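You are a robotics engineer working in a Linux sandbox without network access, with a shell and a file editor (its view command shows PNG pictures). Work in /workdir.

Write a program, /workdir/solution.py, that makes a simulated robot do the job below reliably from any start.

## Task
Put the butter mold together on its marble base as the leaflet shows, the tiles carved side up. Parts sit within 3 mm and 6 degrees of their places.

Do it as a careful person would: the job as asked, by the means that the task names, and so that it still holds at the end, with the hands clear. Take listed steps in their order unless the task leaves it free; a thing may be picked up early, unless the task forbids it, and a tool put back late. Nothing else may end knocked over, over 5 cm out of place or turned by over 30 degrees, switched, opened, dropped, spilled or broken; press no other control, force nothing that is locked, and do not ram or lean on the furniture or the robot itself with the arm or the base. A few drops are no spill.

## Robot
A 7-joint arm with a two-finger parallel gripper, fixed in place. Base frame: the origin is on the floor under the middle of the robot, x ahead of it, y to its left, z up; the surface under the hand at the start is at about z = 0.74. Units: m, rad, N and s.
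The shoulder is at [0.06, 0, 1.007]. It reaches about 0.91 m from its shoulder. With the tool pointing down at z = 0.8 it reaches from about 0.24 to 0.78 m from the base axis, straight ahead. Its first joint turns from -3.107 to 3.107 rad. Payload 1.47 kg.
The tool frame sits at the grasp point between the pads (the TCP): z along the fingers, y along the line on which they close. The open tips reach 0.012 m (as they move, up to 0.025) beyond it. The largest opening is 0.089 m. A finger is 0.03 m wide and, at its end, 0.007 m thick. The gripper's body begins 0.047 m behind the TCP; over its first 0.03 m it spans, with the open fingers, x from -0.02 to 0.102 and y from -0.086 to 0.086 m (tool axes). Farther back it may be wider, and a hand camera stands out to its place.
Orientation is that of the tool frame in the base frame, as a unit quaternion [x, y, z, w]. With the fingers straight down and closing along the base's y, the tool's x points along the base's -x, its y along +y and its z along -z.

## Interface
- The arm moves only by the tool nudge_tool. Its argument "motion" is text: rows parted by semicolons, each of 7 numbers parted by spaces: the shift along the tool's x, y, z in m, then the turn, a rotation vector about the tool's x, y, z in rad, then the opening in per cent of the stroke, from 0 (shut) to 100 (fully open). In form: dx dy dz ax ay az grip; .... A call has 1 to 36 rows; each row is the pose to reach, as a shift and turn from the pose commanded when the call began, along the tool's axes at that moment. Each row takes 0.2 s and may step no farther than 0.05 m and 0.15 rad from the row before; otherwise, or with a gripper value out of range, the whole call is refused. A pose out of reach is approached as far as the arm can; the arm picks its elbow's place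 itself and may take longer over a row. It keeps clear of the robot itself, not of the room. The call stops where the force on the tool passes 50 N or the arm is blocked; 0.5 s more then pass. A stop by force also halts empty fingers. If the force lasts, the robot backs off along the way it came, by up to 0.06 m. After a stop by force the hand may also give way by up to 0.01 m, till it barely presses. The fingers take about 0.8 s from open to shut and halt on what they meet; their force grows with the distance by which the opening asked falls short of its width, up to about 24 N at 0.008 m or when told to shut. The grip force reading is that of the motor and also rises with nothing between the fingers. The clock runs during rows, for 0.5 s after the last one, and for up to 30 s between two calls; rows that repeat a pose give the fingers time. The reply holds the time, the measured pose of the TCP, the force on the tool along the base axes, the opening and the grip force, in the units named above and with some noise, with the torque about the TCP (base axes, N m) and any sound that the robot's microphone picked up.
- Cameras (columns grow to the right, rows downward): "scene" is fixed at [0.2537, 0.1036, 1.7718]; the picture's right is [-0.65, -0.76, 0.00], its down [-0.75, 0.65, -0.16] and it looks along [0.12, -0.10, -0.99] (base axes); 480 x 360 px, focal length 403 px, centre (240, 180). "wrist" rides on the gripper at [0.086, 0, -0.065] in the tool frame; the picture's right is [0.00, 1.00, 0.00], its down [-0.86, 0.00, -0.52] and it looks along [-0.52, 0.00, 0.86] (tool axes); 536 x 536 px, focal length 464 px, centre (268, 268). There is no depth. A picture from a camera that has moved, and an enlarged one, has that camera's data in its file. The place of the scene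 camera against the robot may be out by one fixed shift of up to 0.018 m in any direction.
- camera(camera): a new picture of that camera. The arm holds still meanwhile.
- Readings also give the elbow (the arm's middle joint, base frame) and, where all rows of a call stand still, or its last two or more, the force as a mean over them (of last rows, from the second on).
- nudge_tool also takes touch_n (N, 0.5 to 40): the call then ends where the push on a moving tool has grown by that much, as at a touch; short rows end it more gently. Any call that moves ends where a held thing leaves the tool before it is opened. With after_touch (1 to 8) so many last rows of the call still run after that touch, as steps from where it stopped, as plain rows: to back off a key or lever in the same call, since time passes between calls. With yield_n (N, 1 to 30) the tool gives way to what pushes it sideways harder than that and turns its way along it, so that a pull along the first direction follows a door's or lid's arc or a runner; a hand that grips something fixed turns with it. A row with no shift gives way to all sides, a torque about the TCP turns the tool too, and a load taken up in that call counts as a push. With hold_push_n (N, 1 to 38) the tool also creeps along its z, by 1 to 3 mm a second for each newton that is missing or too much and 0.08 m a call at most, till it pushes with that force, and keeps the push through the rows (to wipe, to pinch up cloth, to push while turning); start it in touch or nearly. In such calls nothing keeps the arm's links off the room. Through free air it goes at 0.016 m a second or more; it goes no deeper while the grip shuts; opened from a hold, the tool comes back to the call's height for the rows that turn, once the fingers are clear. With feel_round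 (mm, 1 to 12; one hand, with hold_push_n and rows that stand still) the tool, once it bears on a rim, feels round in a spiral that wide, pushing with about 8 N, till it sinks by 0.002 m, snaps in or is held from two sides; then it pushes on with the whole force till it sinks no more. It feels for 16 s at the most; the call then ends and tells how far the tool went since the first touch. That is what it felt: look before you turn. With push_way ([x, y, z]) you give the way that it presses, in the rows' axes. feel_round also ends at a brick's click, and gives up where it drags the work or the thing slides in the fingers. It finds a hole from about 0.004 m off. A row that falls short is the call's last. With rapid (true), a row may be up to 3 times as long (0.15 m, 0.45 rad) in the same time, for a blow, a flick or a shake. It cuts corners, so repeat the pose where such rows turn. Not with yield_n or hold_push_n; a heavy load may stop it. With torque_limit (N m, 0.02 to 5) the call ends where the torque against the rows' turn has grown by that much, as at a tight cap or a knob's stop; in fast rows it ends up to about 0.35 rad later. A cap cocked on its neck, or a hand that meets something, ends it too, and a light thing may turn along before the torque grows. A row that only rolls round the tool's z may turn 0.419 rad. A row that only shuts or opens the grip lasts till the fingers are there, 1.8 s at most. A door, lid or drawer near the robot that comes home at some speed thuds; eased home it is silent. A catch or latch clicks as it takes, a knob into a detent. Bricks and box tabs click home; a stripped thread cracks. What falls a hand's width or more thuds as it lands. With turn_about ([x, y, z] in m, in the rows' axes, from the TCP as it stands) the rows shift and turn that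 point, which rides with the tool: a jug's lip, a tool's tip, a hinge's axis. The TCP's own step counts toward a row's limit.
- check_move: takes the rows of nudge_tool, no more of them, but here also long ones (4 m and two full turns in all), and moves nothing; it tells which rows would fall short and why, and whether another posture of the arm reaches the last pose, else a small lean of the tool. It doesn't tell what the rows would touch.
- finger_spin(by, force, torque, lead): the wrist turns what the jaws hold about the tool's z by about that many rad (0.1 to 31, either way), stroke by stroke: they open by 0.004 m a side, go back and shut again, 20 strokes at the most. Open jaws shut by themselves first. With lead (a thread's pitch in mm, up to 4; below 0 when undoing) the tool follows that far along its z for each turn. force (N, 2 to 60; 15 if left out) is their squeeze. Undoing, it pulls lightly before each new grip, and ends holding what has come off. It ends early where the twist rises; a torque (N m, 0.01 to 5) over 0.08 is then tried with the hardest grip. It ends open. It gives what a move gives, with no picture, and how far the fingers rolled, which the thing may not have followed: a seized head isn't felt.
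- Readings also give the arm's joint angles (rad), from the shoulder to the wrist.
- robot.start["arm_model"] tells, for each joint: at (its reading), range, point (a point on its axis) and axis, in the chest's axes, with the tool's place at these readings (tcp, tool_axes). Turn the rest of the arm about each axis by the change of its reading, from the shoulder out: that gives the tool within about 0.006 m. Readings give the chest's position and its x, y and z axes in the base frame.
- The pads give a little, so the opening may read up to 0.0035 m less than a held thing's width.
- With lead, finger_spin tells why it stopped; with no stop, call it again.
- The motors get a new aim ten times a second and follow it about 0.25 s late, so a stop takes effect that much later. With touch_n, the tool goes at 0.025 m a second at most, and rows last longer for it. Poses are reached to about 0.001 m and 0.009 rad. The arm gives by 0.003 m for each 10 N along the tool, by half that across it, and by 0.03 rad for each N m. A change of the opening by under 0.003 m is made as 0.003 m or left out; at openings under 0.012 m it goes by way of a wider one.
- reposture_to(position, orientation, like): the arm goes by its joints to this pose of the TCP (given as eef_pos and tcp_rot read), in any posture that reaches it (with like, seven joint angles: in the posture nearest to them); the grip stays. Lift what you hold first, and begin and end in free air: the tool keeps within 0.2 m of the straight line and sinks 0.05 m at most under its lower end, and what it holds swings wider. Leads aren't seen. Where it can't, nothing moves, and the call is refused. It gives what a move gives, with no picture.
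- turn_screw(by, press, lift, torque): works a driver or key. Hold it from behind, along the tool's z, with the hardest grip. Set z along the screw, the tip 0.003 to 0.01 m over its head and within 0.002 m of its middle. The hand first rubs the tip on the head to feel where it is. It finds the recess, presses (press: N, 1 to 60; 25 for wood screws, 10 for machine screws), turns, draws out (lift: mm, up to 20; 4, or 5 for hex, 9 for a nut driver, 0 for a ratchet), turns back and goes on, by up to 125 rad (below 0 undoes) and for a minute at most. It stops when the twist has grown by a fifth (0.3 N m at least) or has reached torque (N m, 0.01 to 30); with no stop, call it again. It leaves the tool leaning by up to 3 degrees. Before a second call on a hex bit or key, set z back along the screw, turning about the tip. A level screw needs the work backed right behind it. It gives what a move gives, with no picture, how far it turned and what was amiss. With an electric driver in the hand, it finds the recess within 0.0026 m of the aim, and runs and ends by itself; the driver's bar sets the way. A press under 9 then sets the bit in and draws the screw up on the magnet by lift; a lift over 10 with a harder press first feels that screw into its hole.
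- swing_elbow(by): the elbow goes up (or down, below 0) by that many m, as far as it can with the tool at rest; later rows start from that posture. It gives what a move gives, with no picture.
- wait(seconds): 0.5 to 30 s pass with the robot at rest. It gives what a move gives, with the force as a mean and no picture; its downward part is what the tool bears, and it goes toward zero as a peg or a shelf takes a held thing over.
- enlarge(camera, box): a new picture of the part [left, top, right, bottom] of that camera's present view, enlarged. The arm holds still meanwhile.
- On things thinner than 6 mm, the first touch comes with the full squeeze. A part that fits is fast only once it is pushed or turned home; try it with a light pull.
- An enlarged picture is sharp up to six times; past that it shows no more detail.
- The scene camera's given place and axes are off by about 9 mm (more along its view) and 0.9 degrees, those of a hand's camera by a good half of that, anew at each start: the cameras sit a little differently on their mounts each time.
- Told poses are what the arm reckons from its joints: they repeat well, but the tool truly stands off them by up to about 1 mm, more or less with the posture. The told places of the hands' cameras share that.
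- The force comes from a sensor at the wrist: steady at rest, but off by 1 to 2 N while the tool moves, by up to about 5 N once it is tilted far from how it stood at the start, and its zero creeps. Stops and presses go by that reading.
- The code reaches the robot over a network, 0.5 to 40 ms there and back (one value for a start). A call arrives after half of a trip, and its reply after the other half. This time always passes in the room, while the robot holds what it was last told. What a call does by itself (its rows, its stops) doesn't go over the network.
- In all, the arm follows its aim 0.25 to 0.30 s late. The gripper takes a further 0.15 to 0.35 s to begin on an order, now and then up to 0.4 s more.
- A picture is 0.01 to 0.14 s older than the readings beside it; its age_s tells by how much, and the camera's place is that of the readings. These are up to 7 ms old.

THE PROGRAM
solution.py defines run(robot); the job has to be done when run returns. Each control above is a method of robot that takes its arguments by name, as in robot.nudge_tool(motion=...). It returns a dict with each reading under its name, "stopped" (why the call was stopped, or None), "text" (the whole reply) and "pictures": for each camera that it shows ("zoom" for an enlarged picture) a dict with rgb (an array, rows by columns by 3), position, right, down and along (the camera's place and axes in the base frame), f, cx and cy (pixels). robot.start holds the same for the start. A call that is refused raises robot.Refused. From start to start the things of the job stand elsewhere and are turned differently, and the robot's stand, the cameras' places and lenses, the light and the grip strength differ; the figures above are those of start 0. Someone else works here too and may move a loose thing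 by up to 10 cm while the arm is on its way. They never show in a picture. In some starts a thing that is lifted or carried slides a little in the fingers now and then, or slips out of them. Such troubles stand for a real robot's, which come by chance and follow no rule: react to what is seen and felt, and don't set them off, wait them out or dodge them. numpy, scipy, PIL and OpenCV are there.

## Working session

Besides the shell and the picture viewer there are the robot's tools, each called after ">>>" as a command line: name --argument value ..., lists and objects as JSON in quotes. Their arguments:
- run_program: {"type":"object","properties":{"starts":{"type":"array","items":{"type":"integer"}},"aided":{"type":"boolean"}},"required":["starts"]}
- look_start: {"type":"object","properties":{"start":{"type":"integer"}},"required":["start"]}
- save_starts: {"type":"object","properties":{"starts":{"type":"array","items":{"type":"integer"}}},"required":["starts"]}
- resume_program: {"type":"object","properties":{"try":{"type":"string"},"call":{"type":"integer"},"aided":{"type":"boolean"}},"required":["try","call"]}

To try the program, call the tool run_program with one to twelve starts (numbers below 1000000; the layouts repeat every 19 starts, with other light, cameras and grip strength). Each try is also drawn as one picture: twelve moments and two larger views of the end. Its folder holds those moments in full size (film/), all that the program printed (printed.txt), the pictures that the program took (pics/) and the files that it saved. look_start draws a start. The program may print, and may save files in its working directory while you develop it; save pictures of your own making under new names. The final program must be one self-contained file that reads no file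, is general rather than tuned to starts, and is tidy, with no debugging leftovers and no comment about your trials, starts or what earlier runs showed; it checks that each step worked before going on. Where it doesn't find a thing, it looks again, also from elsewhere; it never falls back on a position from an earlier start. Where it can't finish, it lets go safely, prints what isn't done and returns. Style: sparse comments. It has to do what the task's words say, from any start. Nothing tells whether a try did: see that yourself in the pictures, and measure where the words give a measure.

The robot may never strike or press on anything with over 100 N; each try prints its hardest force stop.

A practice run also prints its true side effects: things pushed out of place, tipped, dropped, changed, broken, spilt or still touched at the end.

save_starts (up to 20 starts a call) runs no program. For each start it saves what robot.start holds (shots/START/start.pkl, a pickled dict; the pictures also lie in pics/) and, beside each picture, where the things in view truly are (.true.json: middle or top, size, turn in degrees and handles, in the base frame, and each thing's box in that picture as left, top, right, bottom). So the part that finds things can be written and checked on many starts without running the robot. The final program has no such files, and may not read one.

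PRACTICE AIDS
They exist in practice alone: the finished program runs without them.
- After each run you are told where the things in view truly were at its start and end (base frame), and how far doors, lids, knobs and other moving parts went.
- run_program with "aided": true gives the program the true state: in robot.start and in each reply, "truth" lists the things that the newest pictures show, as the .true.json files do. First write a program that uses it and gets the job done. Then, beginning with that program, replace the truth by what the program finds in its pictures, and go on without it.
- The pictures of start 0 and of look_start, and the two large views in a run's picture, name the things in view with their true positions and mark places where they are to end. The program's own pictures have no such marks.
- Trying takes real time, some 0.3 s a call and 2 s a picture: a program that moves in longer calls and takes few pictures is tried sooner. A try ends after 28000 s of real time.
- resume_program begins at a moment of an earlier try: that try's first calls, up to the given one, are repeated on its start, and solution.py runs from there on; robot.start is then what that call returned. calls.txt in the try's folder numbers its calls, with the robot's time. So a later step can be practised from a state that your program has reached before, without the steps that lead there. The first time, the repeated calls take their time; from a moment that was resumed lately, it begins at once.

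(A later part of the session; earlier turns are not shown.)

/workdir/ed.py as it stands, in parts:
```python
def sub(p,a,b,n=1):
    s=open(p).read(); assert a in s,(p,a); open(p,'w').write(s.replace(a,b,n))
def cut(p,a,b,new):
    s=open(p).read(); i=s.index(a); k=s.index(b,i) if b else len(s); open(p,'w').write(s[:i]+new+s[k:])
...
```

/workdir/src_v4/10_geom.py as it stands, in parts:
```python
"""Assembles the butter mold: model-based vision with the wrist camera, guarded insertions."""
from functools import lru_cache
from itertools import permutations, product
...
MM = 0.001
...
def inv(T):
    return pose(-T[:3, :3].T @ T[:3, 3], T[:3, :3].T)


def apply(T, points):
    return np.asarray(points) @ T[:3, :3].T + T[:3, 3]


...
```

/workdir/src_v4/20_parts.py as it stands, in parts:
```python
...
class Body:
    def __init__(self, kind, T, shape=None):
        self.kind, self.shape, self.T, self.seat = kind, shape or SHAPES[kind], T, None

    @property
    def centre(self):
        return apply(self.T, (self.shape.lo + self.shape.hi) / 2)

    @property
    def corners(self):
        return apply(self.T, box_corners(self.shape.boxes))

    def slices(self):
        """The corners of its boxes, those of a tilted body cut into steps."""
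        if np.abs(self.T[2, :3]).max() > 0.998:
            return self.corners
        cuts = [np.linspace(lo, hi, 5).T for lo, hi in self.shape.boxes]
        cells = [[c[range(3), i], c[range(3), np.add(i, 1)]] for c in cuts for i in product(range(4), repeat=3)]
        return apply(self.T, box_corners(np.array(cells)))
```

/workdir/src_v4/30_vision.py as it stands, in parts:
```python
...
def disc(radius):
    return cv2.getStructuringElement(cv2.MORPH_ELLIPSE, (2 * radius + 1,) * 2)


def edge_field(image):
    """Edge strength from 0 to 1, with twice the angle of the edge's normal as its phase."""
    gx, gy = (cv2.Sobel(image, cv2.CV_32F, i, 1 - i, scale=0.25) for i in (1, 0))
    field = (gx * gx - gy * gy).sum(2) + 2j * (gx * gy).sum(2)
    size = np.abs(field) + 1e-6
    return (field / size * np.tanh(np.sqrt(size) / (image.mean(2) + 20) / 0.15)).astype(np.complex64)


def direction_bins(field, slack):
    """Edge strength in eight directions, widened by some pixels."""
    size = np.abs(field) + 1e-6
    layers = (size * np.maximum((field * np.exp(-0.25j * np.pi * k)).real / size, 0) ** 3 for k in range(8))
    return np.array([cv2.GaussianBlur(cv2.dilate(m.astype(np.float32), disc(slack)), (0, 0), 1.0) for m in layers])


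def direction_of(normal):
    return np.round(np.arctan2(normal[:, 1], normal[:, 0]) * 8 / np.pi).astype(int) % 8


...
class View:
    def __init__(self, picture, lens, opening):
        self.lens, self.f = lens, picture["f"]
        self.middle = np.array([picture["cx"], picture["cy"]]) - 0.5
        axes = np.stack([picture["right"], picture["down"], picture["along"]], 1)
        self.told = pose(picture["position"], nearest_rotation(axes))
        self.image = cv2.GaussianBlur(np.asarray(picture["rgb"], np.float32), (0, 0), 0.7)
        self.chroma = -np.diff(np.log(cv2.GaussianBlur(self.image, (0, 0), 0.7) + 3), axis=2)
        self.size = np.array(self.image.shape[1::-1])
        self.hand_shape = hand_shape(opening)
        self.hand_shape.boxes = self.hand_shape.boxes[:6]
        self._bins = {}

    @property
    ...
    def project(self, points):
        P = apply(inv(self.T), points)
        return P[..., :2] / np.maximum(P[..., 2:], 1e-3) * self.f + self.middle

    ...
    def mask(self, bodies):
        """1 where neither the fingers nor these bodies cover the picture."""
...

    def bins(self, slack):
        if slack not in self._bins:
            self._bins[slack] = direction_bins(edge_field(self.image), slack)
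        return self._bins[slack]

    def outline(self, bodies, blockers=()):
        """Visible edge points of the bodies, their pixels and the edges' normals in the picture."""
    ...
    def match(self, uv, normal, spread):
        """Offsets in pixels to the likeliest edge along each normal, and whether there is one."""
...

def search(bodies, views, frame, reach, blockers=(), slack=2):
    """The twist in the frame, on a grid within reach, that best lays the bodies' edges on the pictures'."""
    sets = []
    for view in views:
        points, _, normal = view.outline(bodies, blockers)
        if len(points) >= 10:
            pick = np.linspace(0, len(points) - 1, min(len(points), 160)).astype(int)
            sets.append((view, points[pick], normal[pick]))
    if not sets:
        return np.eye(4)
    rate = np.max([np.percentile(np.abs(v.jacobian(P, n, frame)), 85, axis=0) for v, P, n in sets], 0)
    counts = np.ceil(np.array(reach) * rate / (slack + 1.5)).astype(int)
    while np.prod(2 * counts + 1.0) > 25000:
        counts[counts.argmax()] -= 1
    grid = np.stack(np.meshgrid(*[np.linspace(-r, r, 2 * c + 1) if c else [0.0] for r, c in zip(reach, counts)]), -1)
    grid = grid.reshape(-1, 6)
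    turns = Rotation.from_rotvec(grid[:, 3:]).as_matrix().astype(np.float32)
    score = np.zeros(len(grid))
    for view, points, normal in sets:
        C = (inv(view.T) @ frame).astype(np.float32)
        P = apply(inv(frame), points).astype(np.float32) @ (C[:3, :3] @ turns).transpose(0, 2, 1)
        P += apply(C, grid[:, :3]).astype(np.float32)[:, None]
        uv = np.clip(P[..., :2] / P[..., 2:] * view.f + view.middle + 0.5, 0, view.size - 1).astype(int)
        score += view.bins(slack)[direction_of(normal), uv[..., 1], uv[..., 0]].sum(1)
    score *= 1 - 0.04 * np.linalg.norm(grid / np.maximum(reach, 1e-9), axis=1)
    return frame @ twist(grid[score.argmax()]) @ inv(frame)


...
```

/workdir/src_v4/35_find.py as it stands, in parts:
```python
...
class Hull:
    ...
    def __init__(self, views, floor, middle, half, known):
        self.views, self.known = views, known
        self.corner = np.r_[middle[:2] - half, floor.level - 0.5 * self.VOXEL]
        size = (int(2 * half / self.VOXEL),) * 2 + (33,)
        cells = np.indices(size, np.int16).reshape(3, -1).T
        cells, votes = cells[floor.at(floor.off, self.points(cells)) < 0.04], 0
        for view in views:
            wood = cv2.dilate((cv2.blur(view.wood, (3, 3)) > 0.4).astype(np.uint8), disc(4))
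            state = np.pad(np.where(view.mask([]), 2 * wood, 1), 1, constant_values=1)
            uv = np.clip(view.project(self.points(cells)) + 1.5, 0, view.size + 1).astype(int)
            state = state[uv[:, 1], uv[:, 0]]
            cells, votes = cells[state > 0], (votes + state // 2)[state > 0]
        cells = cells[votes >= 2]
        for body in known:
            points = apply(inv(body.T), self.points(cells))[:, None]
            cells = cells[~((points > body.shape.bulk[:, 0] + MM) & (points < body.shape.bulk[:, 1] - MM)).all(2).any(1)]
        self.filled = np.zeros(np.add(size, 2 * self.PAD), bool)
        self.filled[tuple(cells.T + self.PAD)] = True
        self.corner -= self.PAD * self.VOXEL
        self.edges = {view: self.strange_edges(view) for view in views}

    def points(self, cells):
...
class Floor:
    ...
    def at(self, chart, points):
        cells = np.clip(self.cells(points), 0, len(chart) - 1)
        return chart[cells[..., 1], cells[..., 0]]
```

>>> run_program --starts '[76,77,78,79,80,81,82,83,84,85,86,87]'

```text
start 76: the program ran to its end; ended at 581 s after 251 calls; force stops 0; side effects: none; picture: runs/021_start76/film.png
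truly, at the start (base frame, m): marble mold base middle [0.471, 0.005, 0.758], turned -94.0 degrees; carved tile middle [0.552, -0.173, 0.748], turned 75.0 degrees; carved tile middle [0.481, 0.208, 0.748], turned 116.0 degrees; carved tile middle [0.63, -0.015, 0.748], turned 13.0 degrees; grooved side middle [0.368, 0.326, 0.764], turned -80.0 degrees; grooved side middle [0.304, 0.261, 0.764], turned 84.0 degrees; end board middle [0.448, -0.19, 0.769], turned -112.0 degrees; end board middle [0.434, -0.227, 0.769], turned -112.0 degrees; thin divider middle [0.419, -0.264, 0.769], turned -112.0 degrees; thin divider middle [0.404, -0.301, 0.769], turned -112.0 degrees; pinned clamp middle [0.359, -0.06, 0.755], turned -175.0 degrees; pinned clamp middle [0.631, -0.238, 0.755], turned -146.0 degrees; triple presser middle [0.305, 0.037, 0.769], turned 95.0 degrees; slotted holder middle [0.412, -0.283, 0.748], turned -112.0 degrees
truly, at the end (base frame, m): marble mold base middle [0.469, -0.001, 0.758], turned -93.0 degrees; grooved side middle [0.497, -0.002, 0.786], turned -93.0 degrees; grooved side middle [0.441, 0.001, 0.786], turned 87.0 degrees; end board middle [0.465, -0.072, 0.786], turned -93.0 degrees; end board middle [0.474, 0.072, 0.786], turned -93.0 degrees; thin divider middle [0.468, -0.024, 0.786], turned -93.0 degrees; thin divider middle [0.471, 0.023, 0.786], turned -93.0 degrees; pinned clamp middle [0.474, 0.088, 0.807], turned 87.0 degrees; pinned clamp middle [0.464, -0.089, 0.807], turned -93.0 degrees; triple presser middle [0.47, -0.001, 0.804], turned 87.0 degrees; leaflet middle [0.776, 0.037, 0.873], turned -92.0 degrees; slotted holder middle [0.411, -0.284, 0.748], turned -112.0 degrees
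truly, parts that move: red mailer right inner wall turns from 90 (shut) to 0 (open) degrees: 0 at the start, 0 to 0 on the way, 0 at the end; red mailer right lid wing turns from 90 (shut) to 0 (open) degrees: 0 at the start, 0 to 0 on the way, 0 at the end

start 77: the program ran to its end; ended at 504 s after 220 calls; force stops 0; side effects: none; picture: runs/021_start77/film.png
truly, at the start (base frame, m): marble mold base middle [0.327, 0.444, 0.758], turned -55.0 degrees; carved tile middle [0.186, 0.396, 0.748], turned -129.0 degrees; carved tile middle [0.169, 0.634, 0.748], turned 51.0 degrees; carved tile middle [0.261, 0.681, 0.748], turned 175.0 degrees; grooved side middle [0.446, 0.536, 0.764], turned -54.0 degrees; grooved side middle [0.046, 0.674, 0.764], turned 63.0 degrees; end board middle [0.49, 0.346, 0.769], turned -41.0 degrees; end board middle [0.52, 0.32, 0.769], turned -41.0 degrees; thin divider middle [0.551, 0.293, 0.769], turned -41.0 degrees; thin divider middle [0.581, 0.267, 0.769], turned -41.0 degrees; pinned clamp middle [0.69, 0.339, 0.755], turned 40.0 degrees; pinned clamp middle [0.265, 0.313, 0.755], turned -170.0 degrees; triple presser middle [0.553, 0.087, 0.769], turned -101.0 degrees
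truly, at the end (base frame, m): marble mold base middle [0.328, 0.432, 0.758], turned -52.0 degrees; grooved side middle [0.35, 0.449, 0.786], turned -52.0 degrees; grooved side middle [0.306, 0.416, 0.786], turned 128.0 degrees; end board middle [0.284, 0.49, 0.786], turned -52.0 degrees; end board middle [0.372, 0.375, 0.786], turned -52.0 degrees; thin divider middle [0.314, 0.451, 0.786], turned -52.0 degrees; thin divider middle [0.342, 0.414, 0.786], turned -52.0 degrees; pinned clamp middle [0.382, 0.362, 0.807], turned 128.0 degrees; pinned clamp middle [0.273, 0.503, 0.807], turned 128.0 degrees; triple presser middle [0.328, 0.432, 0.804], turned -52.0 degrees; leaflet middle [0.694, 0.561, 0.873], turned -43.0 degrees; slotted holder middle [0.565, 0.281, 0.748], turned -41.0 degrees
truly, parts that move: red mailer right inner wall turns from 90 (shut) to 0 (open) degrees: 0 at the start, 0 to 0 on the way, 0 at the end; red mailer right wall top turns from 90 (shut) to 0 (open) degrees: 0 at the start, 0 to 0 on the way, 0 at the end; red mailer right back ear turns from 90 (shut) to 0 (open) degrees: 0 at the start, 0 to 0 on the way, 0 at the end; red mailer right outer wall turns from 90 (shut) to 0 (open) degrees: -0 at the start, -0 to -0 on the way, -0 at the end

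start 78: the program ran to its end; ended at 598 s after 242 calls; force stops 0; side effects: none; picture: runs/021_start78/film.png
truly, at the start (base frame, m): marble mold base middle [0.354, 0.524, 0.758], turned -139.0 degrees; carved tile middle [0.56, 0.407, 0.748], turned -129.0 degrees; carved tile middle [0.128, 0.467, 0.748], turned -35.0 degrees; carved tile middle [0.202, 0.56, 0.748], turned 161.0 degrees; grooved side middle [0.249, 0.342, 0.764], turned 117.0 degrees; grooved side middle [0.159, 0.732, 0.764], turned -87.0 degrees; end board middle [0.493, 0.32, 0.769], turned -38.0 degrees; end board middle [0.525, 0.296, 0.769], turned -38.0 degrees; thin divider middle [0.556, 0.271, 0.769], turned -38.0 degrees; thin divider middle [0.588, 0.247, 0.769], turned -38.0 degrees; pinned clamp middle [0.709, 0.301, 0.755], turned 74.0 degrees; pinned clamp middle [0.638, 0.132, 0.755], turned 69.0 degrees; triple presser middle [0.518, 0.116, 0.769], turned -18.0 degrees; slotted holder middle [0.572, 0.259, 0.748], turned -38.0 degrees
truly, at the end (base frame, m): marble mold base middle [0.352, 0.522, 0.758], turned -141.0 degrees; grooved side middle [0.334, 0.544, 0.786], turned 39.0 degrees; grooved side middle [0.369, 0.501, 0.786], turned -141.0 degrees; end board middle [0.295, 0.476, 0.786], turned 39.0 degrees; end board middle [0.408, 0.568, 0.786], turned 39.0 degrees; thin divider middle [0.334, 0.507, 0.786], turned 39.0 degrees; thin divider middle [0.37, 0.537, 0.786], turned 39.0 degrees; pinned clamp middle [0.421, 0.578, 0.807], turned 39.0 degrees; pinned clamp middle [0.283, 0.467, 0.807], turned 39.0 degrees; triple presser middle [0.352, 0.523, 0.804], turned 39.0 degrees; leaflet middle [0.513, 0.713, 0.873], turned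 -46.0 degrees
truly, parts that move: red mailer right inner wall turns from 90 (shut) to 0 (open) degrees: 0 at the start, 0 to 0 on the way, 0 at the end

start 79: the program ran to its end; ended at 532 s after 242 calls; force stops 0; side effects: none; picture: runs/021_start79/film.png
truly, at the start (base frame, m): marble mold base middle [0.368, 0.403, 0.758], turned -41.0 degrees; carved tile middle [0.464, 0.48, 0.748], turned 73.0 degrees; carved tile middle [0.323, 0.68, 0.748], turned 53.0 degrees; carved tile middle [0.167, 0.385, 0.748], turned -56.0 degrees; grooved side middle [0.197, 0.608, 0.764], turned 70.0 degrees; grooved side middle [0.164, 0.458, 0.764], turned 138.0 degrees; end board middle [0.537, 0.268, 0.769], turned -48.0 degrees; end board middle [0.564, 0.238, 0.769], turned -48.0 degrees; thin divider middle [0.591, 0.209, 0.769], turned -48.0 degrees; thin divider middle [0.617, 0.179, 0.769], turned -48.0 degrees; pinned clamp middle [0.471, 0.077, 0.755], turned -138.0 degrees; pinned clamp middle [0.516, 0.147, 0.755], turned -106.0 degrees; triple presser middle [0.354, 0.239, 0.769], turned 138.0 degrees; slotted holder middle [0.604, 0.194, 0.748], turned -48.0 degrees
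truly, at the end (base frame, m): marble mold base middle [0.368, 0.396, 0.758], turned -39.0 degrees; grooved side middle [0.385, 0.417, 0.786], turned -39.0 degrees; grooved side middle [0.35, 0.374, 0.786], turned 141.0 degrees; end board middle [0.311, 0.441, 0.786], turned -39.0 degrees; end board middle [0.424, 0.35, 0.786], turned -39.0 degrees; thin divider middle [0.386, 0.381, 0.786], turned -39.0 degrees; thin divider middle [0.35, 0.411, 0.786], turned -39.0 degrees; pinned clamp middle [0.299, 0.452, 0.807], turned 141.0 degrees; pinned clamp middle [0.437, 0.34, 0.807], turned -39.0 degrees; triple presser middle [0.368, 0.396, 0.804], turned 141.0 degrees; leaflet middle [0.683, 0.521, 0.873], turned -40.0 degrees; slotted holder middle [0.604, 0.193, 0.748], turned -48.0 degrees

start 80: the program ran to its end; ended at 628 s after 268 calls; force stops 0; side effects: none; picture: runs/021_start80/film.png
truly, at the start (base frame, m): marble mold base middle [0.373, -0.017, 0.758], turned -85.0 degrees; carved tile middle [0.235, 0.102, 0.748], turned -53.0 degrees; carved tile middle [0.267, 0.005, 0.748], turned -91.0 degrees; carved tile middle [0.538, 0.099, 0.748], turned 107.0 degrees; grooved side middle [0.548, 0.335, 0.764], turned 37.0 degrees; grooved side middle [0.33, 0.24, 0.764], turned -175.0 degrees; end board middle [0.45, -0.18, 0.769], turned -90.0 degrees; end board middle [0.45, -0.22, 0.769], turned -90.0 degrees; thin divider middle [0.45, -0.26, 0.769], turned -90.0 degrees; thin divider middle [0.45, -0.3, 0.769], turned -90.0 degrees; pinned clamp middle [0.548, -0.082, 0.755], turned 9.0 degrees; pinned clamp middle [0.549, -0.392, 0.755], turned -162.0 degrees; triple presser middle [0.323, -0.289, 0.769],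 turned 139.0 degrees; slotted holder middle [0.45, -0.28, 0.748], turned -90.0 degrees
truly, at the end (base frame, m): marble mold base middle [0.366, -0.017, 0.758], turned -84.0 degrees; grooved side middle [0.339, -0.019, 0.786], turned 96.0 degrees; grooved side middle [0.393, -0.013, 0.786], turned -84.0 degrees; end board middle [0.358, 0.055, 0.786], turned -84.0 degrees; end board middle [0.374, -0.089, 0.786], turned -84.0 degrees; thin divider middle [0.363, 0.007, 0.786], turned -84.0 degrees; thin divider middle [0.368, -0.04, 0.786], turned -84.0 degrees; pinned clamp middle [0.357, 0.072, 0.807], turned -83.0 degrees; pinned clamp middle [0.376, -0.104, 0.807], turned 96.0 degrees; triple presser middle [0.366, -0.017, 0.804], turned 96.0 degrees; leaflet middle [0.745, -0.072, 0.873], turned -98.0 degrees; slotted holder middle [0.45, -0.28, 0.748], turned -90.0 degrees
truly, parts that move: red mailer right inner wall turns from 90 (shut) to 0 (open) degrees: 0 at the start, 0 to 0 on the way, 0 at the end; red mailer right wall top turns from 90 (shut) to 0 (open) degrees: 0 at the start, 0 to 0 on the way, 0 at the end; red mailer right lid wing turns from 90 (shut) to 0 (open) degrees: 0 at the start, 0 to 0 on the way, 0 at the end

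start 81: the program ran to its end; ended at 560 s after 264 calls; force stops 0; side effects: none; picture: runs/021_start81/film.png
truly, at the start (base frame, m): marble mold base middle [0.501, 0.106, 0.758], turned -19.0 degrees; carved tile middle [0.312, 0.194, 0.748], turned 3.0 degrees; carved tile middle [0.663, 0.286, 0.748], turned 33.0 degrees; carved tile middle [0.543, 0.282, 0.748], turned 150.0 degrees; grooved side middle [0.467, 0.399, 0.764], turned -74.0 degrees; grooved side middle [0.35, 0.397, 0.764], turned -88.0 degrees; end board middle [0.513, -0.057, 0.769], turned -88.0 degrees; end board middle [0.515, -0.097, 0.769], turned -88.0 degrees; thin divider middle [0.516, -0.137, 0.769], turned -88.0 degrees; thin divider middle [0.517, -0.177, 0.769], turned -88.0 degrees; pinned clamp middle [0.619, -0.154, 0.755], turned -121.0 degrees; pinned clamp middle [0.44, -0.069, 0.755], turned -6.0 degrees; triple presser middle [0.33, -0.047, 0.769], turned -177.0 degrees; leaflet middle [0.784, 0.015, 0.873], turned -90.0 degrees; slotted holder middle [0.517, -0.157, 0.748], turned -88.0 degrees
truly, at the end (base frame, m): marble mold base middle [0.499, 0.106, 0.758], turned -19.0 degrees; grooved side middle [0.508, 0.132, 0.786], turned -19.0 degrees; grooved side middle [0.49, 0.08, 0.786], turned 161.0 degrees; end board middle [0.43, 0.129, 0.786], turned -19.0 degrees; end board middle [0.568, 0.082, 0.786], turned 161.0 degrees; thin divider middle [0.521, 0.098, 0.786], turned 161.0 degrees; thin divider middle [0.477, 0.113, 0.786], turned 161.0 degrees; pinned clamp middle [0.583, 0.077, 0.807], turned -19.0 degrees; pinned clamp middle [0.415, 0.135, 0.807], turned -19.0 degrees; triple presser middle [0.5, 0.106, 0.804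], turned 161.0 degrees; leaflet middle [0.784, 0.015, 0.873], turned -90.0 degrees; slotted holder middle [0.517, -0.157, 0.748], turned -88.0 degrees
truly, parts that move: red mailer right inner wall turns from 90 (shut) to 0 (open) degrees: 0 at the start, 0 to 0 on the way, 0 at the end

start 82: the program ran to its end; ended at 473 s after 219 calls; force stops 0; side effects: none; picture: runs/021_start82/film.png
truly, at the start (base frame, m): marble mold base middle [0.432, -0.059, 0.758], turned -64.0 degrees; carved tile middle [0.625, 0.048, 0.748], turned 8.0 degrees; carved tile middle [0.537, 0.275, 0.748], turned 70.0 degrees; carved tile middle [0.559, 0.192, 0.748], turned -89.0 degrees; grooved side middle [0.41, 0.145, 0.764], turned -176.0 degrees; grooved side middle [0.375, 0.29, 0.764], turned 93.0 degrees; end board middle [0.538, -0.271, 0.769], turned -92.0 degrees; end board middle [0.537, -0.311, 0.769], turned -92.0 degrees; thin divider middle [0.535, -0.351, 0.769], turned -92.0 degrees; thin divider middle [0.534, -0.391, 0.769], turned -92.0 degrees; pinned clamp middle [0.348, -0.291, 0.755], turned 164.0 degrees; pinned clamp middle [0.59, -0.146, 0.755], turned 75.0 degrees; triple presser middle [0.36, -0.424, 0.769], turned 163.0 degrees; slotted holder middle [0.535, -0.371, 0.748], turned -92.0 degrees
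truly, at the end (base frame, m): marble mold base middle [0.421, -0.061, 0.758], turned -64.0 degrees; grooved side middle [0.396, -0.073, 0.786], turned 115.0 degrees; grooved side middle [0.446, -0.049, 0.786], turned -64.0 degrees; end board middle [0.452, -0.126, 0.786], turned -64.0 degrees; end board middle [0.389, 0.005, 0.786], turned -64.0 degrees; thin divider middle [0.431, -0.082, 0.786], turned -64.0 degrees; thin divider middle [0.411, -0.04, 0.786], turned -65.0 degrees; pinned clamp middle [0.383, 0.019, 0.807], turned 115.0 degrees; pinned clamp middle [0.459, -0.141, 0.807], turned 115.0 degrees; triple presser middle [0.421, -0.061, 0.804], turned 116.0 degrees; leaflet middle [0.793, -0.017, 0.873], turned -84.0 degrees; slotted holder middle [0.535, -0.37, 0.748], turned -92.0 degrees
truly, parts that move: red mailer right inner wall turns from 90 (shut) to 0 (open) degrees: 0 at the start, 0 to 0 on the way, 0 at the end; red mailer right wall top turns from 90 (shut) to 0 (open) degrees: 0 at the start, 0 to 0 on the way, 0 at the end; red mailer right back ear turns from 90 (shut) to 0 (open) degrees: 0 at the start, 0 to 0 on the way, 0 at the end; red mailer right outer wall turns from 90 (shut) to 0 (open) degrees: -0 at the start, -0 to -0 on the way, -0 at the end

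start 83: the program ran to its end; ended at 503 s after 233 calls; force stops 0; side effects: none; picture: runs/021_start83/film.png
truly, at the start (base frame, m): marble mold base middle [0.488, 0.079, 0.758], turned 149.0 degrees; carved tile middle [0.48, 0.233, 0.748], turned 100.0 degrees; carved tile middle [0.573, 0.341, 0.748], turned 67.0 degrees; carved tile middle [0.644, 0.339, 0.748], turned -18.0 degrees; grooved side middle [0.365, 0.387, 0.764], turned -77.0 degrees; grooved side middle [0.292, 0.095, 0.764], turned -99.0 degrees; end board middle [0.593, -0.162, 0.769], turned -101.0 degrees; end board middle [0.585, -0.202, 0.769], turned -101.0 degrees; thin divider middle [0.577, -0.241, 0.769], turned -101.0 degrees; thin divider middle [0.569, -0.28, 0.769], turned -101.0 degrees; pinned clamp middle [0.33, -0.132, 0.755], turned 94.0 degrees; pinned clamp middle [0.38, -0.28, 0.755], turned 149.0 degrees; triple presser middle [0.458, -0.265, 0.769], turned 104.0 degrees; slotted holder middle [0.573, -0.26, 0.748], turned -101.0 degrees
truly, at the end (base frame, m): marble mold base middle [0.481, 0.069, 0.758], turned 149.0 degrees; grooved side middle [0.495, 0.093, 0.786], turned -32.0 degrees; grooved side middle [0.466, 0.046, 0.786], turned 148.0 degrees; end board middle [0.543, 0.031, 0.786], turned -32.0 degrees; end board middle [0.419, 0.107, 0.786], turned -31.0 degrees; thin divider middle [0.501, 0.057, 0.786], turned -32.0 degrees; thin divider middle [0.461, 0.082, 0.786], turned -32.0 degrees; pinned clamp middle [0.405, 0.116, 0.807], turned 148.0 degrees; pinned clamp middle [0.556, 0.023, 0.807], turned -32.0 degrees; triple presser middle [0.482, 0.07, 0.804], turned 148.0 degrees; leaflet middle [0.77, -0.013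, 0.873], turned -85.0 degrees
truly, parts that move: red mailer right inner wall turns from 90 (shut) to 0 (open) degrees: 0 at the start, 0 to 0 on the way, 0 at the end; red mailer right wall top turns from 90 (shut) to 0 (open) degrees: 0 at the start, 0 to 0 on the way, 0 at the end

start 84: the program ran to its end; ended at 553 s after 241 calls; force stops 0; side effects: none; picture: runs/021_start84/film.png
truly, at the start (base frame, m): marble mold base middle [0.47, -0.01, 0.758], turned -90.0 degrees; carved tile middle [0.576, 0.284, 0.748], turned -2.0 degrees; carved tile middle [0.583, 0.035, 0.748], turned -126.0 degrees; carved tile middle [0.596, -0.055, 0.748], turned -9.0 degrees; grooved side middle [0.431, 0.296, 0.764], turned 78.0 degrees; grooved side middle [0.338, 0.232, 0.764], turned -100.0 degrees; end board middle [0.484, -0.201, 0.769], turned -90.0 degrees; end board middle [0.484, -0.241, 0.769], turned -90.0 degrees; thin divider middle [0.484, -0.281, 0.769], turned -90.0 degrees; thin divider middle [0.485, -0.321, 0.769], turned -90.0 degrees; pinned clamp middle [0.331, -0.213, 0.755], turned 161.0 degrees; pinned clamp middle [0.598, -0.209, 0.755], turned -67.0 degrees; triple presser middle [0.337, -0.046, 0.769], turned 126.0 degrees; slotted holder middle [0.484, -0.301, 0.748], turned -90.0 degrees; leaflet middle [0.752, 0.051, 0.873], turned -87.0 degrees
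truly, at the end (base frame, m): marble mold base middle [0.463, -0.011, 0.758], turned -91.0 degrees; grooved side middle [0.491, -0.012, 0.786], turned -91.0 degrees; grooved side middle [0.436, -0.011, 0.786], turned 89.0 degrees; end board middle [0.465, 0.061, 0.786], turned -91.0 degrees; end board middle [0.463, -0.084, 0.786], turned -91.0 degrees; thin divider middle [0.463, 0.012, 0.786], turned -91.0 degrees; thin divider middle [0.463, -0.035, 0.786], turned -91.0 degrees; pinned clamp middle [0.462, -0.1, 0.807], turned 89.0 degrees; pinned clamp middle [0.465, 0.077, 0.807], turned 89.0 degrees; triple presser middle [0.464, -0.011, 0.804], turned 90.0 degrees; leaflet middle [0.752, 0.051, 0.873], turned -87.0 degrees; slotted holder middle [0.484, -0.301, 0.748], turned -90.0 degrees
truly, parts that move: red mailer right inner wall turns from 90 (shut) to 0 (open) degrees: 0 at the start, 0 to 0 on the way, 0 at the end; red mailer right wall top turns from 90 (shut) to 0 (open) degrees: 0 at the start, 0 to 0 on the way, 0 at the end; red mailer right outer wall turns from 90 (shut) to 0 (open) degrees: -0 at the start, -0 to -0 on the way, -0 at the end

start 85: the program ran to its end; ended at 514 s after 227 calls; force stops 0; side effects: none; picture: runs/021_start85/film.png
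truly, at the start (base frame, m): marble mold base middle [0.478, 0.03, 0.758], turned -80.0 degrees; carved tile middle [0.228, 0.197, 0.748], turned 142.0 degrees; carved tile middle [0.541, 0.251, 0.748], turned 144.0 degrees; carved tile middle [0.327, 0.101, 0.748], turned -175.0 degrees; grooved side middle [0.375, 0.338, 0.764], turned 114.0 degrees; grooved side middle [0.284, 0.257, 0.764], turned 92.0 degrees; end board middle [0.488, -0.151, 0.769], turned -95.0 degrees; end board middle [0.485, -0.191, 0.769], turned -95.0 degrees; thin divider middle [0.481, -0.231, 0.769], turned -95.0 degrees; thin divider middle [0.477, -0.27, 0.769], turned -95.0 degrees; pinned clamp middle [0.55, -0.307, 0.755], turned -177.0 degrees; pinned clamp middle [0.268, -0.06, 0.755], turned -110.0 degrees; triple presser middle [0.362, -0.255, 0.769], turned 78.0 degrees; leaflet middle [0.726, 0.123, 0.873], turned -83.0 degrees; slotted holder middle [0.479, -0.25, 0.748], turned -95.0 degrees
truly, at the end (base frame, m): marble mold base middle [0.474, 0.025, 0.758], turned -81.0 degrees; grooved side middle [0.502, 0.029, 0.786], turned -81.0 degrees; grooved side middle [0.447, 0.02, 0.786], turned 99.0 degrees; end board middle [0.486, -0.047, 0.786], turned -81.0 degrees; end board middle [0.462, 0.096, 0.786], turned -81.0 degrees; thin divider middle [0.478, 0.002, 0.786], turned -81.0 degrees; thin divider middle [0.47, 0.048, 0.786], turned -80.0 degrees; pinned clamp middle [0.489, -0.063, 0.807], turned 100.0 degrees; pinned clamp middle [0.46, 0.113, 0.807], turned -80.0 degrees; triple presser middle [0.474, 0.025, 0.804], turned 99.0 degrees; leaflet middle [0.726, 0.123, 0.873], turned -83.0 degrees; slotted holder middle [0.479, -0.249, 0.748], turned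 -95.0 degrees

start 86: the program ran to its end; ended at 549 s after 240 calls; force stops 0; side effects: none; picture: runs/021_start86/film.png
truly, at the start (base frame, m): marble mold base middle [0.425, -0.045, 0.758], turned -93.0 degrees; carved tile middle [0.675, 0.092, 0.748], turned 131.0 degrees; carved tile middle [0.243, 0.15, 0.748], turned 50.0 degrees; carved tile middle [0.469, -0.221, 0.748], turned 25.0 degrees; grooved side middle [0.496, 0.205, 0.764], turned -113.0 degrees; grooved side middle [0.286, -0.187, 0.764], turned 96.0 degrees; end board middle [0.493, -0.321, 0.769], turned -112.0 degrees; end board middle [0.478, -0.358, 0.769], turned -112.0 degrees; thin divider middle [0.463, -0.395, 0.769], turned -112.0 degrees; thin divider middle [0.448, -0.432, 0.769], turned -112.0 degrees; pinned clamp middle [0.405, -0.22, 0.755], turned 2.0 degrees; pinned clamp middle [0.526, -0.429, 0.755], turned 81.0 degrees; triple presser middle [0.288, -0.438, 0.769], turned 51.0 degrees; slotted holder middle [0.456, -0.414, 0.748], turned -112.0 degrees; leaflet middle [0.709, -0.226, 0.873], turned -94.0 degrees
truly, at the end (base frame, m): marble mold base middle [0.412, -0.055, 0.758], turned -93.0 degrees; grooved side middle [0.439, -0.057, 0.786], turned -93.0 degrees; grooved side middle [0.384, -0.054, 0.786], turned 87.0 degrees; end board middle [0.416, 0.017, 0.786], turned -93.0 degrees; end board middle [0.409, -0.128, 0.786], turned -93.0 degrees; thin divider middle [0.413, -0.032, 0.786], turned -93.0 degrees; thin divider middle [0.411, -0.079, 0.786], turned -93.0 degrees; pinned clamp middle [0.408, -0.144, 0.807], turned -93.0 degrees; pinned clamp middle [0.417, 0.033, 0.807], turned 88.0 degrees; triple presser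 middle [0.412, -0.056, 0.804], turned 87.0 degrees; leaflet middle [0.709, -0.226, 0.873], turned -94.0 degrees

start 87: the program did not end by itself; ended at 50 s after 35 calls; force stops 0; side effects: none; picture: runs/021_start87/film.png
truly, at the start (base frame, m): marble mold base middle [0.438, 0.38, 0.758], turned -42.0 degrees; carved tile middle [0.259, 0.661, 0.748], turned -48.0 degrees; carved tile middle [0.488, 0.511, 0.748], turned 85.0 degrees; carved tile middle [0.331, 0.236, 0.748], turned 27.0 degrees; grooved side middle [0.362, 0.568, 0.764], turned 50.0 degrees; grooved side middle [0.196, 0.459, 0.764], turned 140.0 degrees; end board middle [0.605, 0.249, 0.769], turned -45.0 degrees; end board middle [0.633, 0.221, 0.769], turned -45.0 degrees; thin divider middle [0.662, 0.192, 0.769], turned -45.0 degrees; thin divider middle [0.69, 0.164, 0.769], turned -45.0 degrees; pinned clamp middle [0.582, 0.447, 0.755], turned 159.0 degrees; pinned clamp middle [0.468, 0.155, 0.755], turned 152.0 degrees; triple presser middle [0.571, 0.11, 0.769], turned 114.0 degrees
truly, at the end (base frame, m): marble mold base middle [0.438, 0.38, 0.758], turned -42.0 degrees; carved tile middle [0.488, 0.511, 0.748], turned 85.0 degrees; carved tile middle [0.331, 0.236, 0.748], turned 27.0 degrees; grooved side middle [0.362, 0.568, 0.764], turned 50.0 degrees; grooved side middle [0.196, 0.459, 0.764], turned 140.0 degrees; end board middle [0.605, 0.249, 0.769], turned -45.0 degrees; end board middle [0.633, 0.221, 0.769], turned -45.0 degrees; thin divider middle [0.662, 0.192, 0.769], turned -45.0 degrees; thin divider middle [0.69, 0.164, 0.769], turned -45.0 degrees; pinned clamp middle [0.582, 0.447, 0.755], turned 159.0 degrees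; pinned clamp middle [0.468, 0.155, 0.755], turned 152.0 degrees; triple presser middle [0.571, 0.11, 0.769], turned 114.0 degrees; leaflet middle [0.699, 0.577, 0.873], turned -39.0 degrees; slotted holder middle [0.676, 0.178, 0.748], turned -45.0 degrees
```

```bash
cd /workdir; ls runs/021_start87; cat runs/021_start87/printed.txt; cat runs/021_start87/notes.txt; tail -5 runs/021_start87/calls.txt | cut -c1-300; N=40 python3 sm.py 021
```

```text
calls.txt
film
film.png
notes.txt
pics
printed.txt
solution.py
[8]   elbow [ 1.3  0.3 -0.7  1.7  0.4  1.3 -2.3] [ 0.7  0.2  0.   1.6  0.2  1.4 -2.2]
[15] lens [ 1.1 -0.3 -2.7  1.6 -2.4  4.7] [437.1 379.4 739.5]
[15]   found side [361.2 566.1 765. ] up [-0.  0.  1.] 0.95
[15]   found side [196.  458.1 765. ] up [-0. -0.  1.] 0.95
[15]   found presser [570.2 109.  769.4] up [-0. -0.  1.] 0.93
[15]   found end [632.7 219.6 769.5] up [ 0. -0.  1.] 0.92
[15]   found end [604.6 247.8 769.4] up [ 0. -0.  1.] 0.88
[15]   found divider [660.7 191.5 769.8] up [ 0. -0.  1.] 0.92
[15]   found divider [688.9 163.3 770. ] up [ 0. -0.  1.] 0.9
[15]   found tile [330.8 235.3 748.8] up [-0.  0.  1.] 0.99
[15]   found tile [487.9 509.7 748.1] up [-0. -0.  1.] 0.99
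[15]   found tile [258.  658.6 748.7] up [ 0. -0.  1.] 0.95
[15]   found clamp [467.  154.2 755.7] up [-0.  0.  1.] 0.97
[15]   found clamp [581.8 446.  754.7] up [ 0. -0.  1.] 0.94
31 44.0 s camera
32 47.2 s nudge_tool
33 47.2 s camera
34 50.2 s nudge_tool
35 50.2 s camera
== 021_start87 takes 0 felt  elbow 1 
== 021_start77 takes 12 felt til,sid,sid elbow 4 seen 0.74 pinch 0.6 mold 0.64 seat 0.82 wall 802 
== 021_start82 takes 12 felt til,sid,div,div elbow 3 seen 0.81 pinch 0.7 seat 0.73 mold 0.8 wall 816 
    [7] REFUSED it found no way there; nothing moved
== 021_start85 takes 12 felt til,til,til elbow 4 seen 0.74 pinch 0.74 mold 0.83 seat 0.61 wall 832 
    divider[58] seated 0.61 103 free [ -0.2 0.4 0.7 20. -20.3 -6.2] 0.99
== 021_start79 takes 13 felt til,sid elbow 5 seen 0.74 pinch 0.53 seat 0.76 mold 0.55 wall 862 
    [26] tile [324.2 681.7 747.5] seat 2 cost 1.4 lean 15 > 15 +z +z w41 t 115.5
    tile[32] seated 0.76 168 free [ -1.2 0.3 2.2 3.8 16.6 -10.3] 0.92
    clamp[76] seated 0.8 140 free [ -0.2 0.4 0.2 35.9 -19.7 1.6] 0.97
== 021_start81 takes 15 felt sid,end,end elbow 5 seen -1.24 pinch 0.69 seat 0.63 mold 0.58 wall 874 
    tile[17] stopped: stopped in row 10: the held thing left the tool; the commanded pose is now the measured one [-0.1 -0.3 0. ] 0.0
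    [21] found tile [539.8 252. 747.7] up [-0. -0. 1.] 1.0
    tile[22] wrong width 0.0
    tile[23] seen [ -7.4 2. 0. 0.1 0.3 -106. ] -1.24
    [27] found tile [588.9 200. 747.8] up [-0. -0. 1.] 1.01
    side[46] hold 0.2 0.24 wide [-0.2 -0.1 -6.6 0.2 5.6 1. ] 0.75 0.67
    side[52] hold 0.19 0.21 wide [-0. -0. -4.9 -0.2 -1.1 0.1] 0.64 0.47
    clamp[83] seated 0.63 140 free [ 0.8 -0.3 -1.1 -20.4 5.2 1.1] 0.72
== 021_start84 takes 13 felt til,til,sid,end elbow 5 seen 0.76 pinch 0.48 mold 0.83 seat 0.86 wall 890 
    clamp[73] seen [ -4.2 0.3 -4.8 6.9 116.9 8.2] 0.91
    clamp[74] seen [ 3.2 0.6 0.1 0.2 -0.3 -1.3] 0.76
    clamp[76] hold 0.48 0.43 wide [ 2.1 -0. 5.1 0.4 112.9 -0.2] 0.76 0.86
== 021_start83 takes 12 felt til,til,sid,end,end,div,cla elbow 3 seen 0.71 pinch 0.7 seat 0.78 mold 0.7 wall 883 
== 021_start78 takes 14 felt sid,end,end,div elbow 4 seen -1.27 pinch 0.58 seat 0.78 mold 0.62 wall 915 
    tile[16] wrong width 0.0
    tile[17] seen [ 0. 0. -0. 0. -0. 0.] -1.27
    [21] found tile [274.7 629.3 748.5] up [ 0. -0. 1.] 0.97
    [42] side [162. 733.1 763.1] seat 1 cost 0.5 lean 15 > 15 +z +z w13 t 270.2
== 021_start76 takes 14 felt til,sid,end elbow 6 seen -1.2 pinch 0.58 seat 0.79 mold 0.62 wall 909 
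    [7] REFUSED it found no way there; nothing moved
    tile[16] wrong width 0.0
    tile[17] seen [-7.6 5.2 -0. -0.1 0.2 2.6] -1.2
    [21] found tile [ 608.9 -166. 748.4] up [-0. -0. 1.] 1.01
    [31] tile [630.1 -14.8 748.9] seat 1 cost 2.2 lean 15 > 15 +z +z w41 t 192.1
    clamp[78] seen [ 3.1 0.2 -0.9 0.1 2.3 -3.3] 0.85
== 021_start86 takes 12 felt til,sid,end,div elbow 5 seen 0.89 pinch 0.63 seat 0.7 mold 0.79 wall 920 
    [-1] REFUSED it found no way there; nothing moved
    [7] REFUSED it found no way there; nothing moved
    end[50] seated 0.7 96 free [ 0.5 0.2 -1. -4.1 20.2 -4.3] 0.98
== 021_start80 takes 15 felt til,til,cla elbow 7 seen -1.27 pinch 0.66 mold 0.6 seat 0.45 wall 965 
    [20] tile [266.4 5.3 747.6] seat 0 cost 1.6 lean -15 > -15 +z +z w41 t 113.9
    [26] tile [234.5 102. 747.8] seat 1 cost 1.7 lean -15 > -15 +z +z w41 t 149.2
    tile[30] hold 0.47 0.43 wide [ 2.8 0. 6.4 -0.7 242.7 -0.4] 0.74 0.89
    tile[32] hold 0.43 0.4 wide [ 0.2 0.1 -3.9 -0. -133.4 0.2] 0.66 0.76
    presser[77] wrong width 0.0
    presser[78] seen [0. 0. 0. 0. 0. 0.] -1.27
    [82] found presser [ 283. -354.7 768.7] up [0. 0. 1.] 0.89
    presser[87] seated 0.45 343 free [-0.7 0.5 1.1 49. 6.8 -1.7] 0.9
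```

```bash
cd /workdir && python3 - <<'E'
import re,glob,collections
import numpy as np
D=collections.defaultdict(list)
for d in sorted(glob.glob('runs/019_*')+glob.glob('runs/02[01]_*')):
    k=None; row=collections.defaultdict(list)
    for l in open(d+'/notes.txt'):
        m=re.match(r'\[\d+\] (\w+) \[.* w(\d+)',l)
        if m: k=m.group(1)+m.group(2)
        m=re.match(r'\[\d+\]   pinch ([\d.]+)',l)
        if m: D[k].append(float(m.group(1))); row[k].append(float(m.group(1)))
for k,v in D.items(): print(k,len(v),np.round(np.percentile(v,[0,5,25,50,75,95,100]),1))
E
grep -n -A12 "^\[8[2-7]\] *presser\|^\[8[5-7]\]" runs/021_start80/notes.txt | tail -32 | cut -c1-150
```

```text
tile41 86 [40.6 40.7 40.8 40.8 40.9 41.2 41.3]
side13 56 [12.7 12.7 12.8 12.9 12.9 13.3 13.3]
side48 2 [48.  48.  48.  48.  48.1 48.1 48.1]
end9 61 [8.7 8.7 8.8 8.8 9.  9.2 9.2]
divider5 61 [4.7 4.7 4.8 4.8 4.9 4.9 5.3]
clamp12 49 [11.8 11.8 11.9 12.  12.  12.2 12.5]
clamp68 8 [68.  68.  68.  68.  68.1 68.8 69.2]
presser22 31 [21.8 21.8 22.  22.  22.1 22.1 22.1]
end49 3 [47.9 48.  48.5 49.1 49.2 49.2 49.2]
divider49 4 [49.  49.  49.2 49.2 49.4 49.6 49.6]
presser58 3 [57.9 57.9 58.  58.  58.  58.  58. ]
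end48 1 [48. 48. 48. 48. 48. 48. 48.]
divider48 1 [48. 48. 48. 48. 48. 48. 48.]
124:[82] presser [ 283.  -354.7  768.7] seat 0 cost 0.1 lean -0 > 0 +z +z w22 t 528.1
125-[82]   elbow [-0.4 -0.1 -0.6  2.3 -0.1  0.9 -0.3] [-0.9 -0.2 -0.   2.4 -0.   1.  -0.3]
126-[83]   seen [-0.2 -0.2  0.3 -2.1 -0.   0.2] 0.83
127-[84]   pinch 22.0 [ 0.2 -0.1  0.2 -2.4  1.7  0.1] 0.72 237
128-[84]   elbow [-0.6 -0.6  0.5  2.7  0.3  1.   1.1] [-0.1 -0.6  0.   2.6  0.   1.1  1.4]
129:[85]   steer [  0.6   0.1 -35.5] [ 0.1 -0.   0.2]
130:[86]   steer [-0.4 -0.   0.5] [ 0.1 -0.1  0.3]
131:[86]   down -0.3 [-0.2  0.4  0.3]
132:[87]   seated 0.45 343 free [-0.7  0.5  1.1 49.   6.8 -1.7] 0.9
133:[87] presser [365.7 -17.2 805.5] seat 0 cost 0.1 lean 0 > 0 +z +z w22 t 595.2
134-[88]   seen [-0.2  0.1 -0.2  3.5  1.2  1. ] 0.93
135-[89]   pinch 22.0 [-0.3 -0.1 -0.6  3.5  6.1 -1.2] 0.67 179
136-[90]   steer [  0.5  -0.  -35.8] [ 0.   0.1 -0.1]
137-[91]   steer [-0.1 -0.1 -0.4] [-0.1  0.6 -0. ]
138-[92]   steer [-0.6 -0.2 -0.2] [ 0.  -0.1 -0.1]
139-[92]   down 0.3 [0.  0.  0.2]
140-[93]   seated 0.86 342 free [ -0.1  -0.4  -0.6 -15.1 -12.8  -0.3] 0.87
141-[94] wall 965 {'cam': 71, 'move': 517, 'n': 166, 'sim': 628}
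```

```bash
cd /workdir && cat > /tmp/e1.py <<'E'
from ed import *
# --- memory
sub(V,'''    """Edge strength in eight directions, widened by some pixels."""''','''    """Edge strength from 0 to 255 in eight directions, widened by some pixels."""''')
sub(V,'''    return np.array([cv2.GaussianBlur(cv2.dilate(m.astype(np.float32), disc(slack)), (0, 0), 1.0) for m in layers])''',
'''    return np.array([cv2.GaussianBlur(cv2.dilate(np.uint8(255 * m), disc(slack)), (0, 0), 1.0) for m in layers])''')
sub(V,'''        self.chroma = -np.diff(np.log(cv2.GaussianBlur(self.image, (0, 0), 0.7) + 3), axis=2)
''','')
sub(V,'''        self._bins = {}
''','')
sub(V,'''    @property
    def wood(self):
        a, b = np.moveaxis(self.chroma - self.lens.white, 2, 0)
        return np.clip((np.minimum(a + b, 3 * a) - 0.2) / 0.2, 0, 1).astype(np.float32)
''','''    @property
    def chroma(self):
        return -np.diff(np.log(cv2.GaussianBlur(self.image, (0, 0), 0.7) + 3), axis=2)

    @cached_property
    def wood(self):
        a, b = np.moveaxis(self.chroma - self.lens.white, 2, 0)
        return np.clip((np.minimum(a + b, 3 * a) - 0.2) / 0.2, 0, 1).astype(np.float32)

    @cached_property
    def bins(self):
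        return direction_bins(edge_field(self.image), 2)
''')
sub(V,'''    def bins(self, slack):
        if slack not in self._bins:
            self._bins[slack] = direction_bins(edge_field(self.image), slack)
        return self._bins[slack]

''','')
sub(V,'def search(bodies, views, frame, reach, blockers=(), slack=2):','def search(bodies, views, frame, reach, blockers=()):')
sub(V,'np.array(reach) * rate / (slack + 1.5)','np.array(reach) * rate / 3.5')
sub(V,'''    for view, points, normal in sets:
        C = (inv(view.T) @ frame).astype(np.float32)
        P = apply(inv(frame), points).astype(np.float32) @ (C[:3, :3] @ turns).transpose(0, 2, 1)
        P += apply(C, grid[:, :3]).astype(np.float32)[:, None]
        uv = np.clip(P[..., :2] / P[..., 2:] * view.f + view.middle + 0.5, 0, view.size - 1).astype(int)
        score += view.bins(slack)[direction_of(normal), uv[..., 1], uv[..., 0]].sum(1)
''','''    for (view, points, normal), first in product(sets, range(0, len(grid), 2000)):
        C, batch = (inv(view.T) @ frame).astype(np.float32), slice(first, first + 2000)
        P = apply(inv(frame), points).astype(np.float32) @ (C[:3, :3] @ turns[batch]).transpose(0, 2, 1)
        P += apply(C, grid[batch, :3]).astype(np.float32)[:, None]
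        uv = np.clip(P[..., :2] / P[..., 2:] * view.f + view.middle + 0.5, 0, view.size - 1).astype(int)
        score[batch] += view.bins[direction_of(normal), uv[..., 1], uv[..., 0]].sum(1)
''')
sub(G,'from functools import lru_cache','from functools import cached_property, lru_cache')
cut(F,'''        size = (int(2 * half / self.VOXEL),) * 2 + (33,)''','''        self.corner -= self.PAD * self.VOXEL''','''        size = (int(2 * half / self.VOXEL),) * 2 + (33,)
        self.filled = np.zeros(np.add(size, 2 * self.PAD), bool)
        columns = np.indices(size[:2] + (1,)).reshape(3, -1).T
        columns = columns[floor.at(floor.off, self.points(columns)) < 0.04]
        woods = [cv2.dilate((cv2.blur(view.wood, (3, 3)) > 0.4).astype(np.uint8), disc(4)) for view in views]
        states = [np.pad(np.where(view.mask([]), 2 * wood, 1), 1, constant_values=1) for view, wood in zip(views, woods)]
        for layer in range(size[2]):
            cells, votes = columns + (0, 0, layer), 0
            for view, state in zip(views, states):
                uv = np.clip(view.project(self.points(cells)) + 1.5, 0, view.size + 1).astype(int)
                state = state[uv[:, 1], uv[:, 0]]
                cells, votes = cells[state > 0], (votes + state // 2)[state > 0]
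            cells = cells[votes >= 2]
            for body in known:
                points = apply(inv(body.T), self.points(cells))[:, None]
                cells = cells[~((points > body.shape.bulk[:, 0] + MM) & (points < body.shape.bulk[:, 1] - MM)).all(2).any(1)]
            self.filled[tuple(cells.T + self.PAD)] = True
''')
E
cat ed.py; python3 /tmp/e1.py; sed -n '/^class Hull/,/^class Floor/p' src/35_find.py; python3 --version
```

```text
def sub(p,a,b,n=1):
    s=open(p).read(); assert a in s,(p,a); open(p,'w').write(s.replace(a,b,n))
def cut(p,a,b,new):
    s=open(p).read(); i=s.index(a); k=s.index(b,i) if b else len(s); open(p,'w').write(s[:i]+new+s[k:])
G,P,V,F,A,L,B,J=['src/%s.py'%n for n in '10_geom 20_parts 30_vision 35_find 40_arm 45_plan 50_bench 60_job'.split()]
class Hull:
    """The space over the table that shows as wood in every picture and that the known bodies do not fill."""

    VOXEL, PAD = 4 * MM, 30

    def __init__(self, views, floor, middle, half, known):
        self.views, self.known = views, known
        self.corner = np.r_[middle[:2] - half, floor.level - 0.5 * self.VOXEL]
        size = (int(2 * half / self.VOXEL),) * 2 + (33,)
        self.filled = np.zeros(np.add(size, 2 * self.PAD), bool)
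        columns = np.indices(size[:2] + (1,)).reshape(3, -1).T
        columns = columns[floor.at(floor.off, self.points(columns)) < 0.04]
        woods = [cv2.dilate((cv2.blur(view.wood, (3, 3)) > 0.4).astype(np.uint8), disc(4)) for view in views]
        states = [np.pad(np.where(view.mask([]), 2 * wood, 1), 1, constant_values=1) for view, wood in zip(views, woods)]
        for layer in range(size[2]):
            cells, votes = columns + (0, 0, layer), 0
            for view, state in zip(views, states):
                uv = np.clip(view.project(self.points(cells)) + 1.5, 0, view.size + 1).astype(int)
                state = state[uv[:, 1], uv[:, 0]]
                cells, votes = cells[state > 0], (votes + state // 2)[state > 0]
            cells = cells[votes >= 2]
            for body in known:
                points = apply(inv(body.T), self.points(cells))[:, None]
                cells = cells[~((points > body.shape.bulk[:, 0] + MM) & (points < body.shape.bulk[:, 1] - MM)).all(2).any(1)]
            self.filled[tuple(cells.T + self.PAD)] = True
        self.corner -= self.PAD * self.VOXEL
        self.edges = {view: self.strange_edges(view) for view in views}

    def points(self, cells):
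        return cells * self.VOXEL + self.corner

    def strange_edges(self, view):
        """The picture's edges without those of the known bodies."""
        explained = np.zeros(view.image.shape[:2], np.uint8)
        for uv, normal in zip(*view.outline(self.known)[1:]):
            ends = np.round(uv + np.outer((-2.5, 2.5), (-normal[1], normal[0]))).astype(int)
            cv2.line(explained, *map(tuple, ends.tolist()), 1, 4)
        return direction_bins(edge_field(view.image) * (1 - explained) * view.mask([]), 3)

    def placements(self, kind):
        """For each lump and attitude, the origins with which the part fits in and has most edges nearby."""
        shape, labels, strides = SHAPES[kind], label(self.filled)[0], np.array(self.filled.strides)
        probes, rim = (np.random.default_rng(0).permutation(points)[:24] for points in (shape.inner_points(3 * MM), shape.points))
        edginess = np.zeros(self.filled.shape, np.float32)
        for lump in np.flatnonzero(np.bincount(labels.ravel())[1:] > 80) + 1:
            cells = np.argwhere(labels == lump)
            views = seen_in(Body(kind, pose(self.points(cells).mean(0))), self.views, most=4)
            edginess[tuple(cells.T)] = sum(sample(self.edges[v].max(0), v.project(self.points(cells))) for v in views) / max(len(views), 2)
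            for R in attitudes(kind):
                inner, outer = (np.round((points - probes[0]) @ R.T / self.VOXEL).astype(int) @ strides for points in (probes, rim))
                index, misses = cells @ strides, 0
                for chunk in np.split(inner, (6, 12)):
                    misses = misses + (~self.filled.take(index[:, None] + chunk, mode="clip")).sum(1)
                    index, misses = index[misses < 3], misses[misses < 3]
                if len(index):
                    score = edginess.take(index[:, None] + outer, mode="clip").mean(1) - 0.02 * misses
                    best = np.transpose(np.unravel_index(index[np.argsort(-score)[:60]], self.filled.shape))
                    yield score.max(), R, self.points(best) - R @ probes[0], views

    def find(self, kind):
        """Parts of a kind in any pose, each with how well it fits."""
        ranked = []
        for _, R, origins, views in sorted(self.placements(kind), key=lambda p: -p[0])[:1500]:
            body, score = Body(kind, pose(origins[0], R)), np.zeros(len(origins))
            for view in views:
                points, _, normal = view.outline([body])
                pick = slice(None, None, len(points) // 40 + 1)
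                if len(points) >= 10:
                    uv = np.clip(view.project(origins[:, None] + points[pick] - origins[0]) + 0.5, 0, view.size - 1).astype(int)
                    score += self.edges[view][direction_of(normal[pick]), uv[..., 1], uv[..., 0]].mean(1) / max(len(views), 2)
            ranked.append((score.max(), Body(kind, pose(origins[score.argmax()], R))))
        return [settle(body, seen_in(body, self.views), self.known, 0, True) for _, body in sorted(ranked, key=lambda r: -r[0])[:40]]


class Floor:
Python 3.13.15
```

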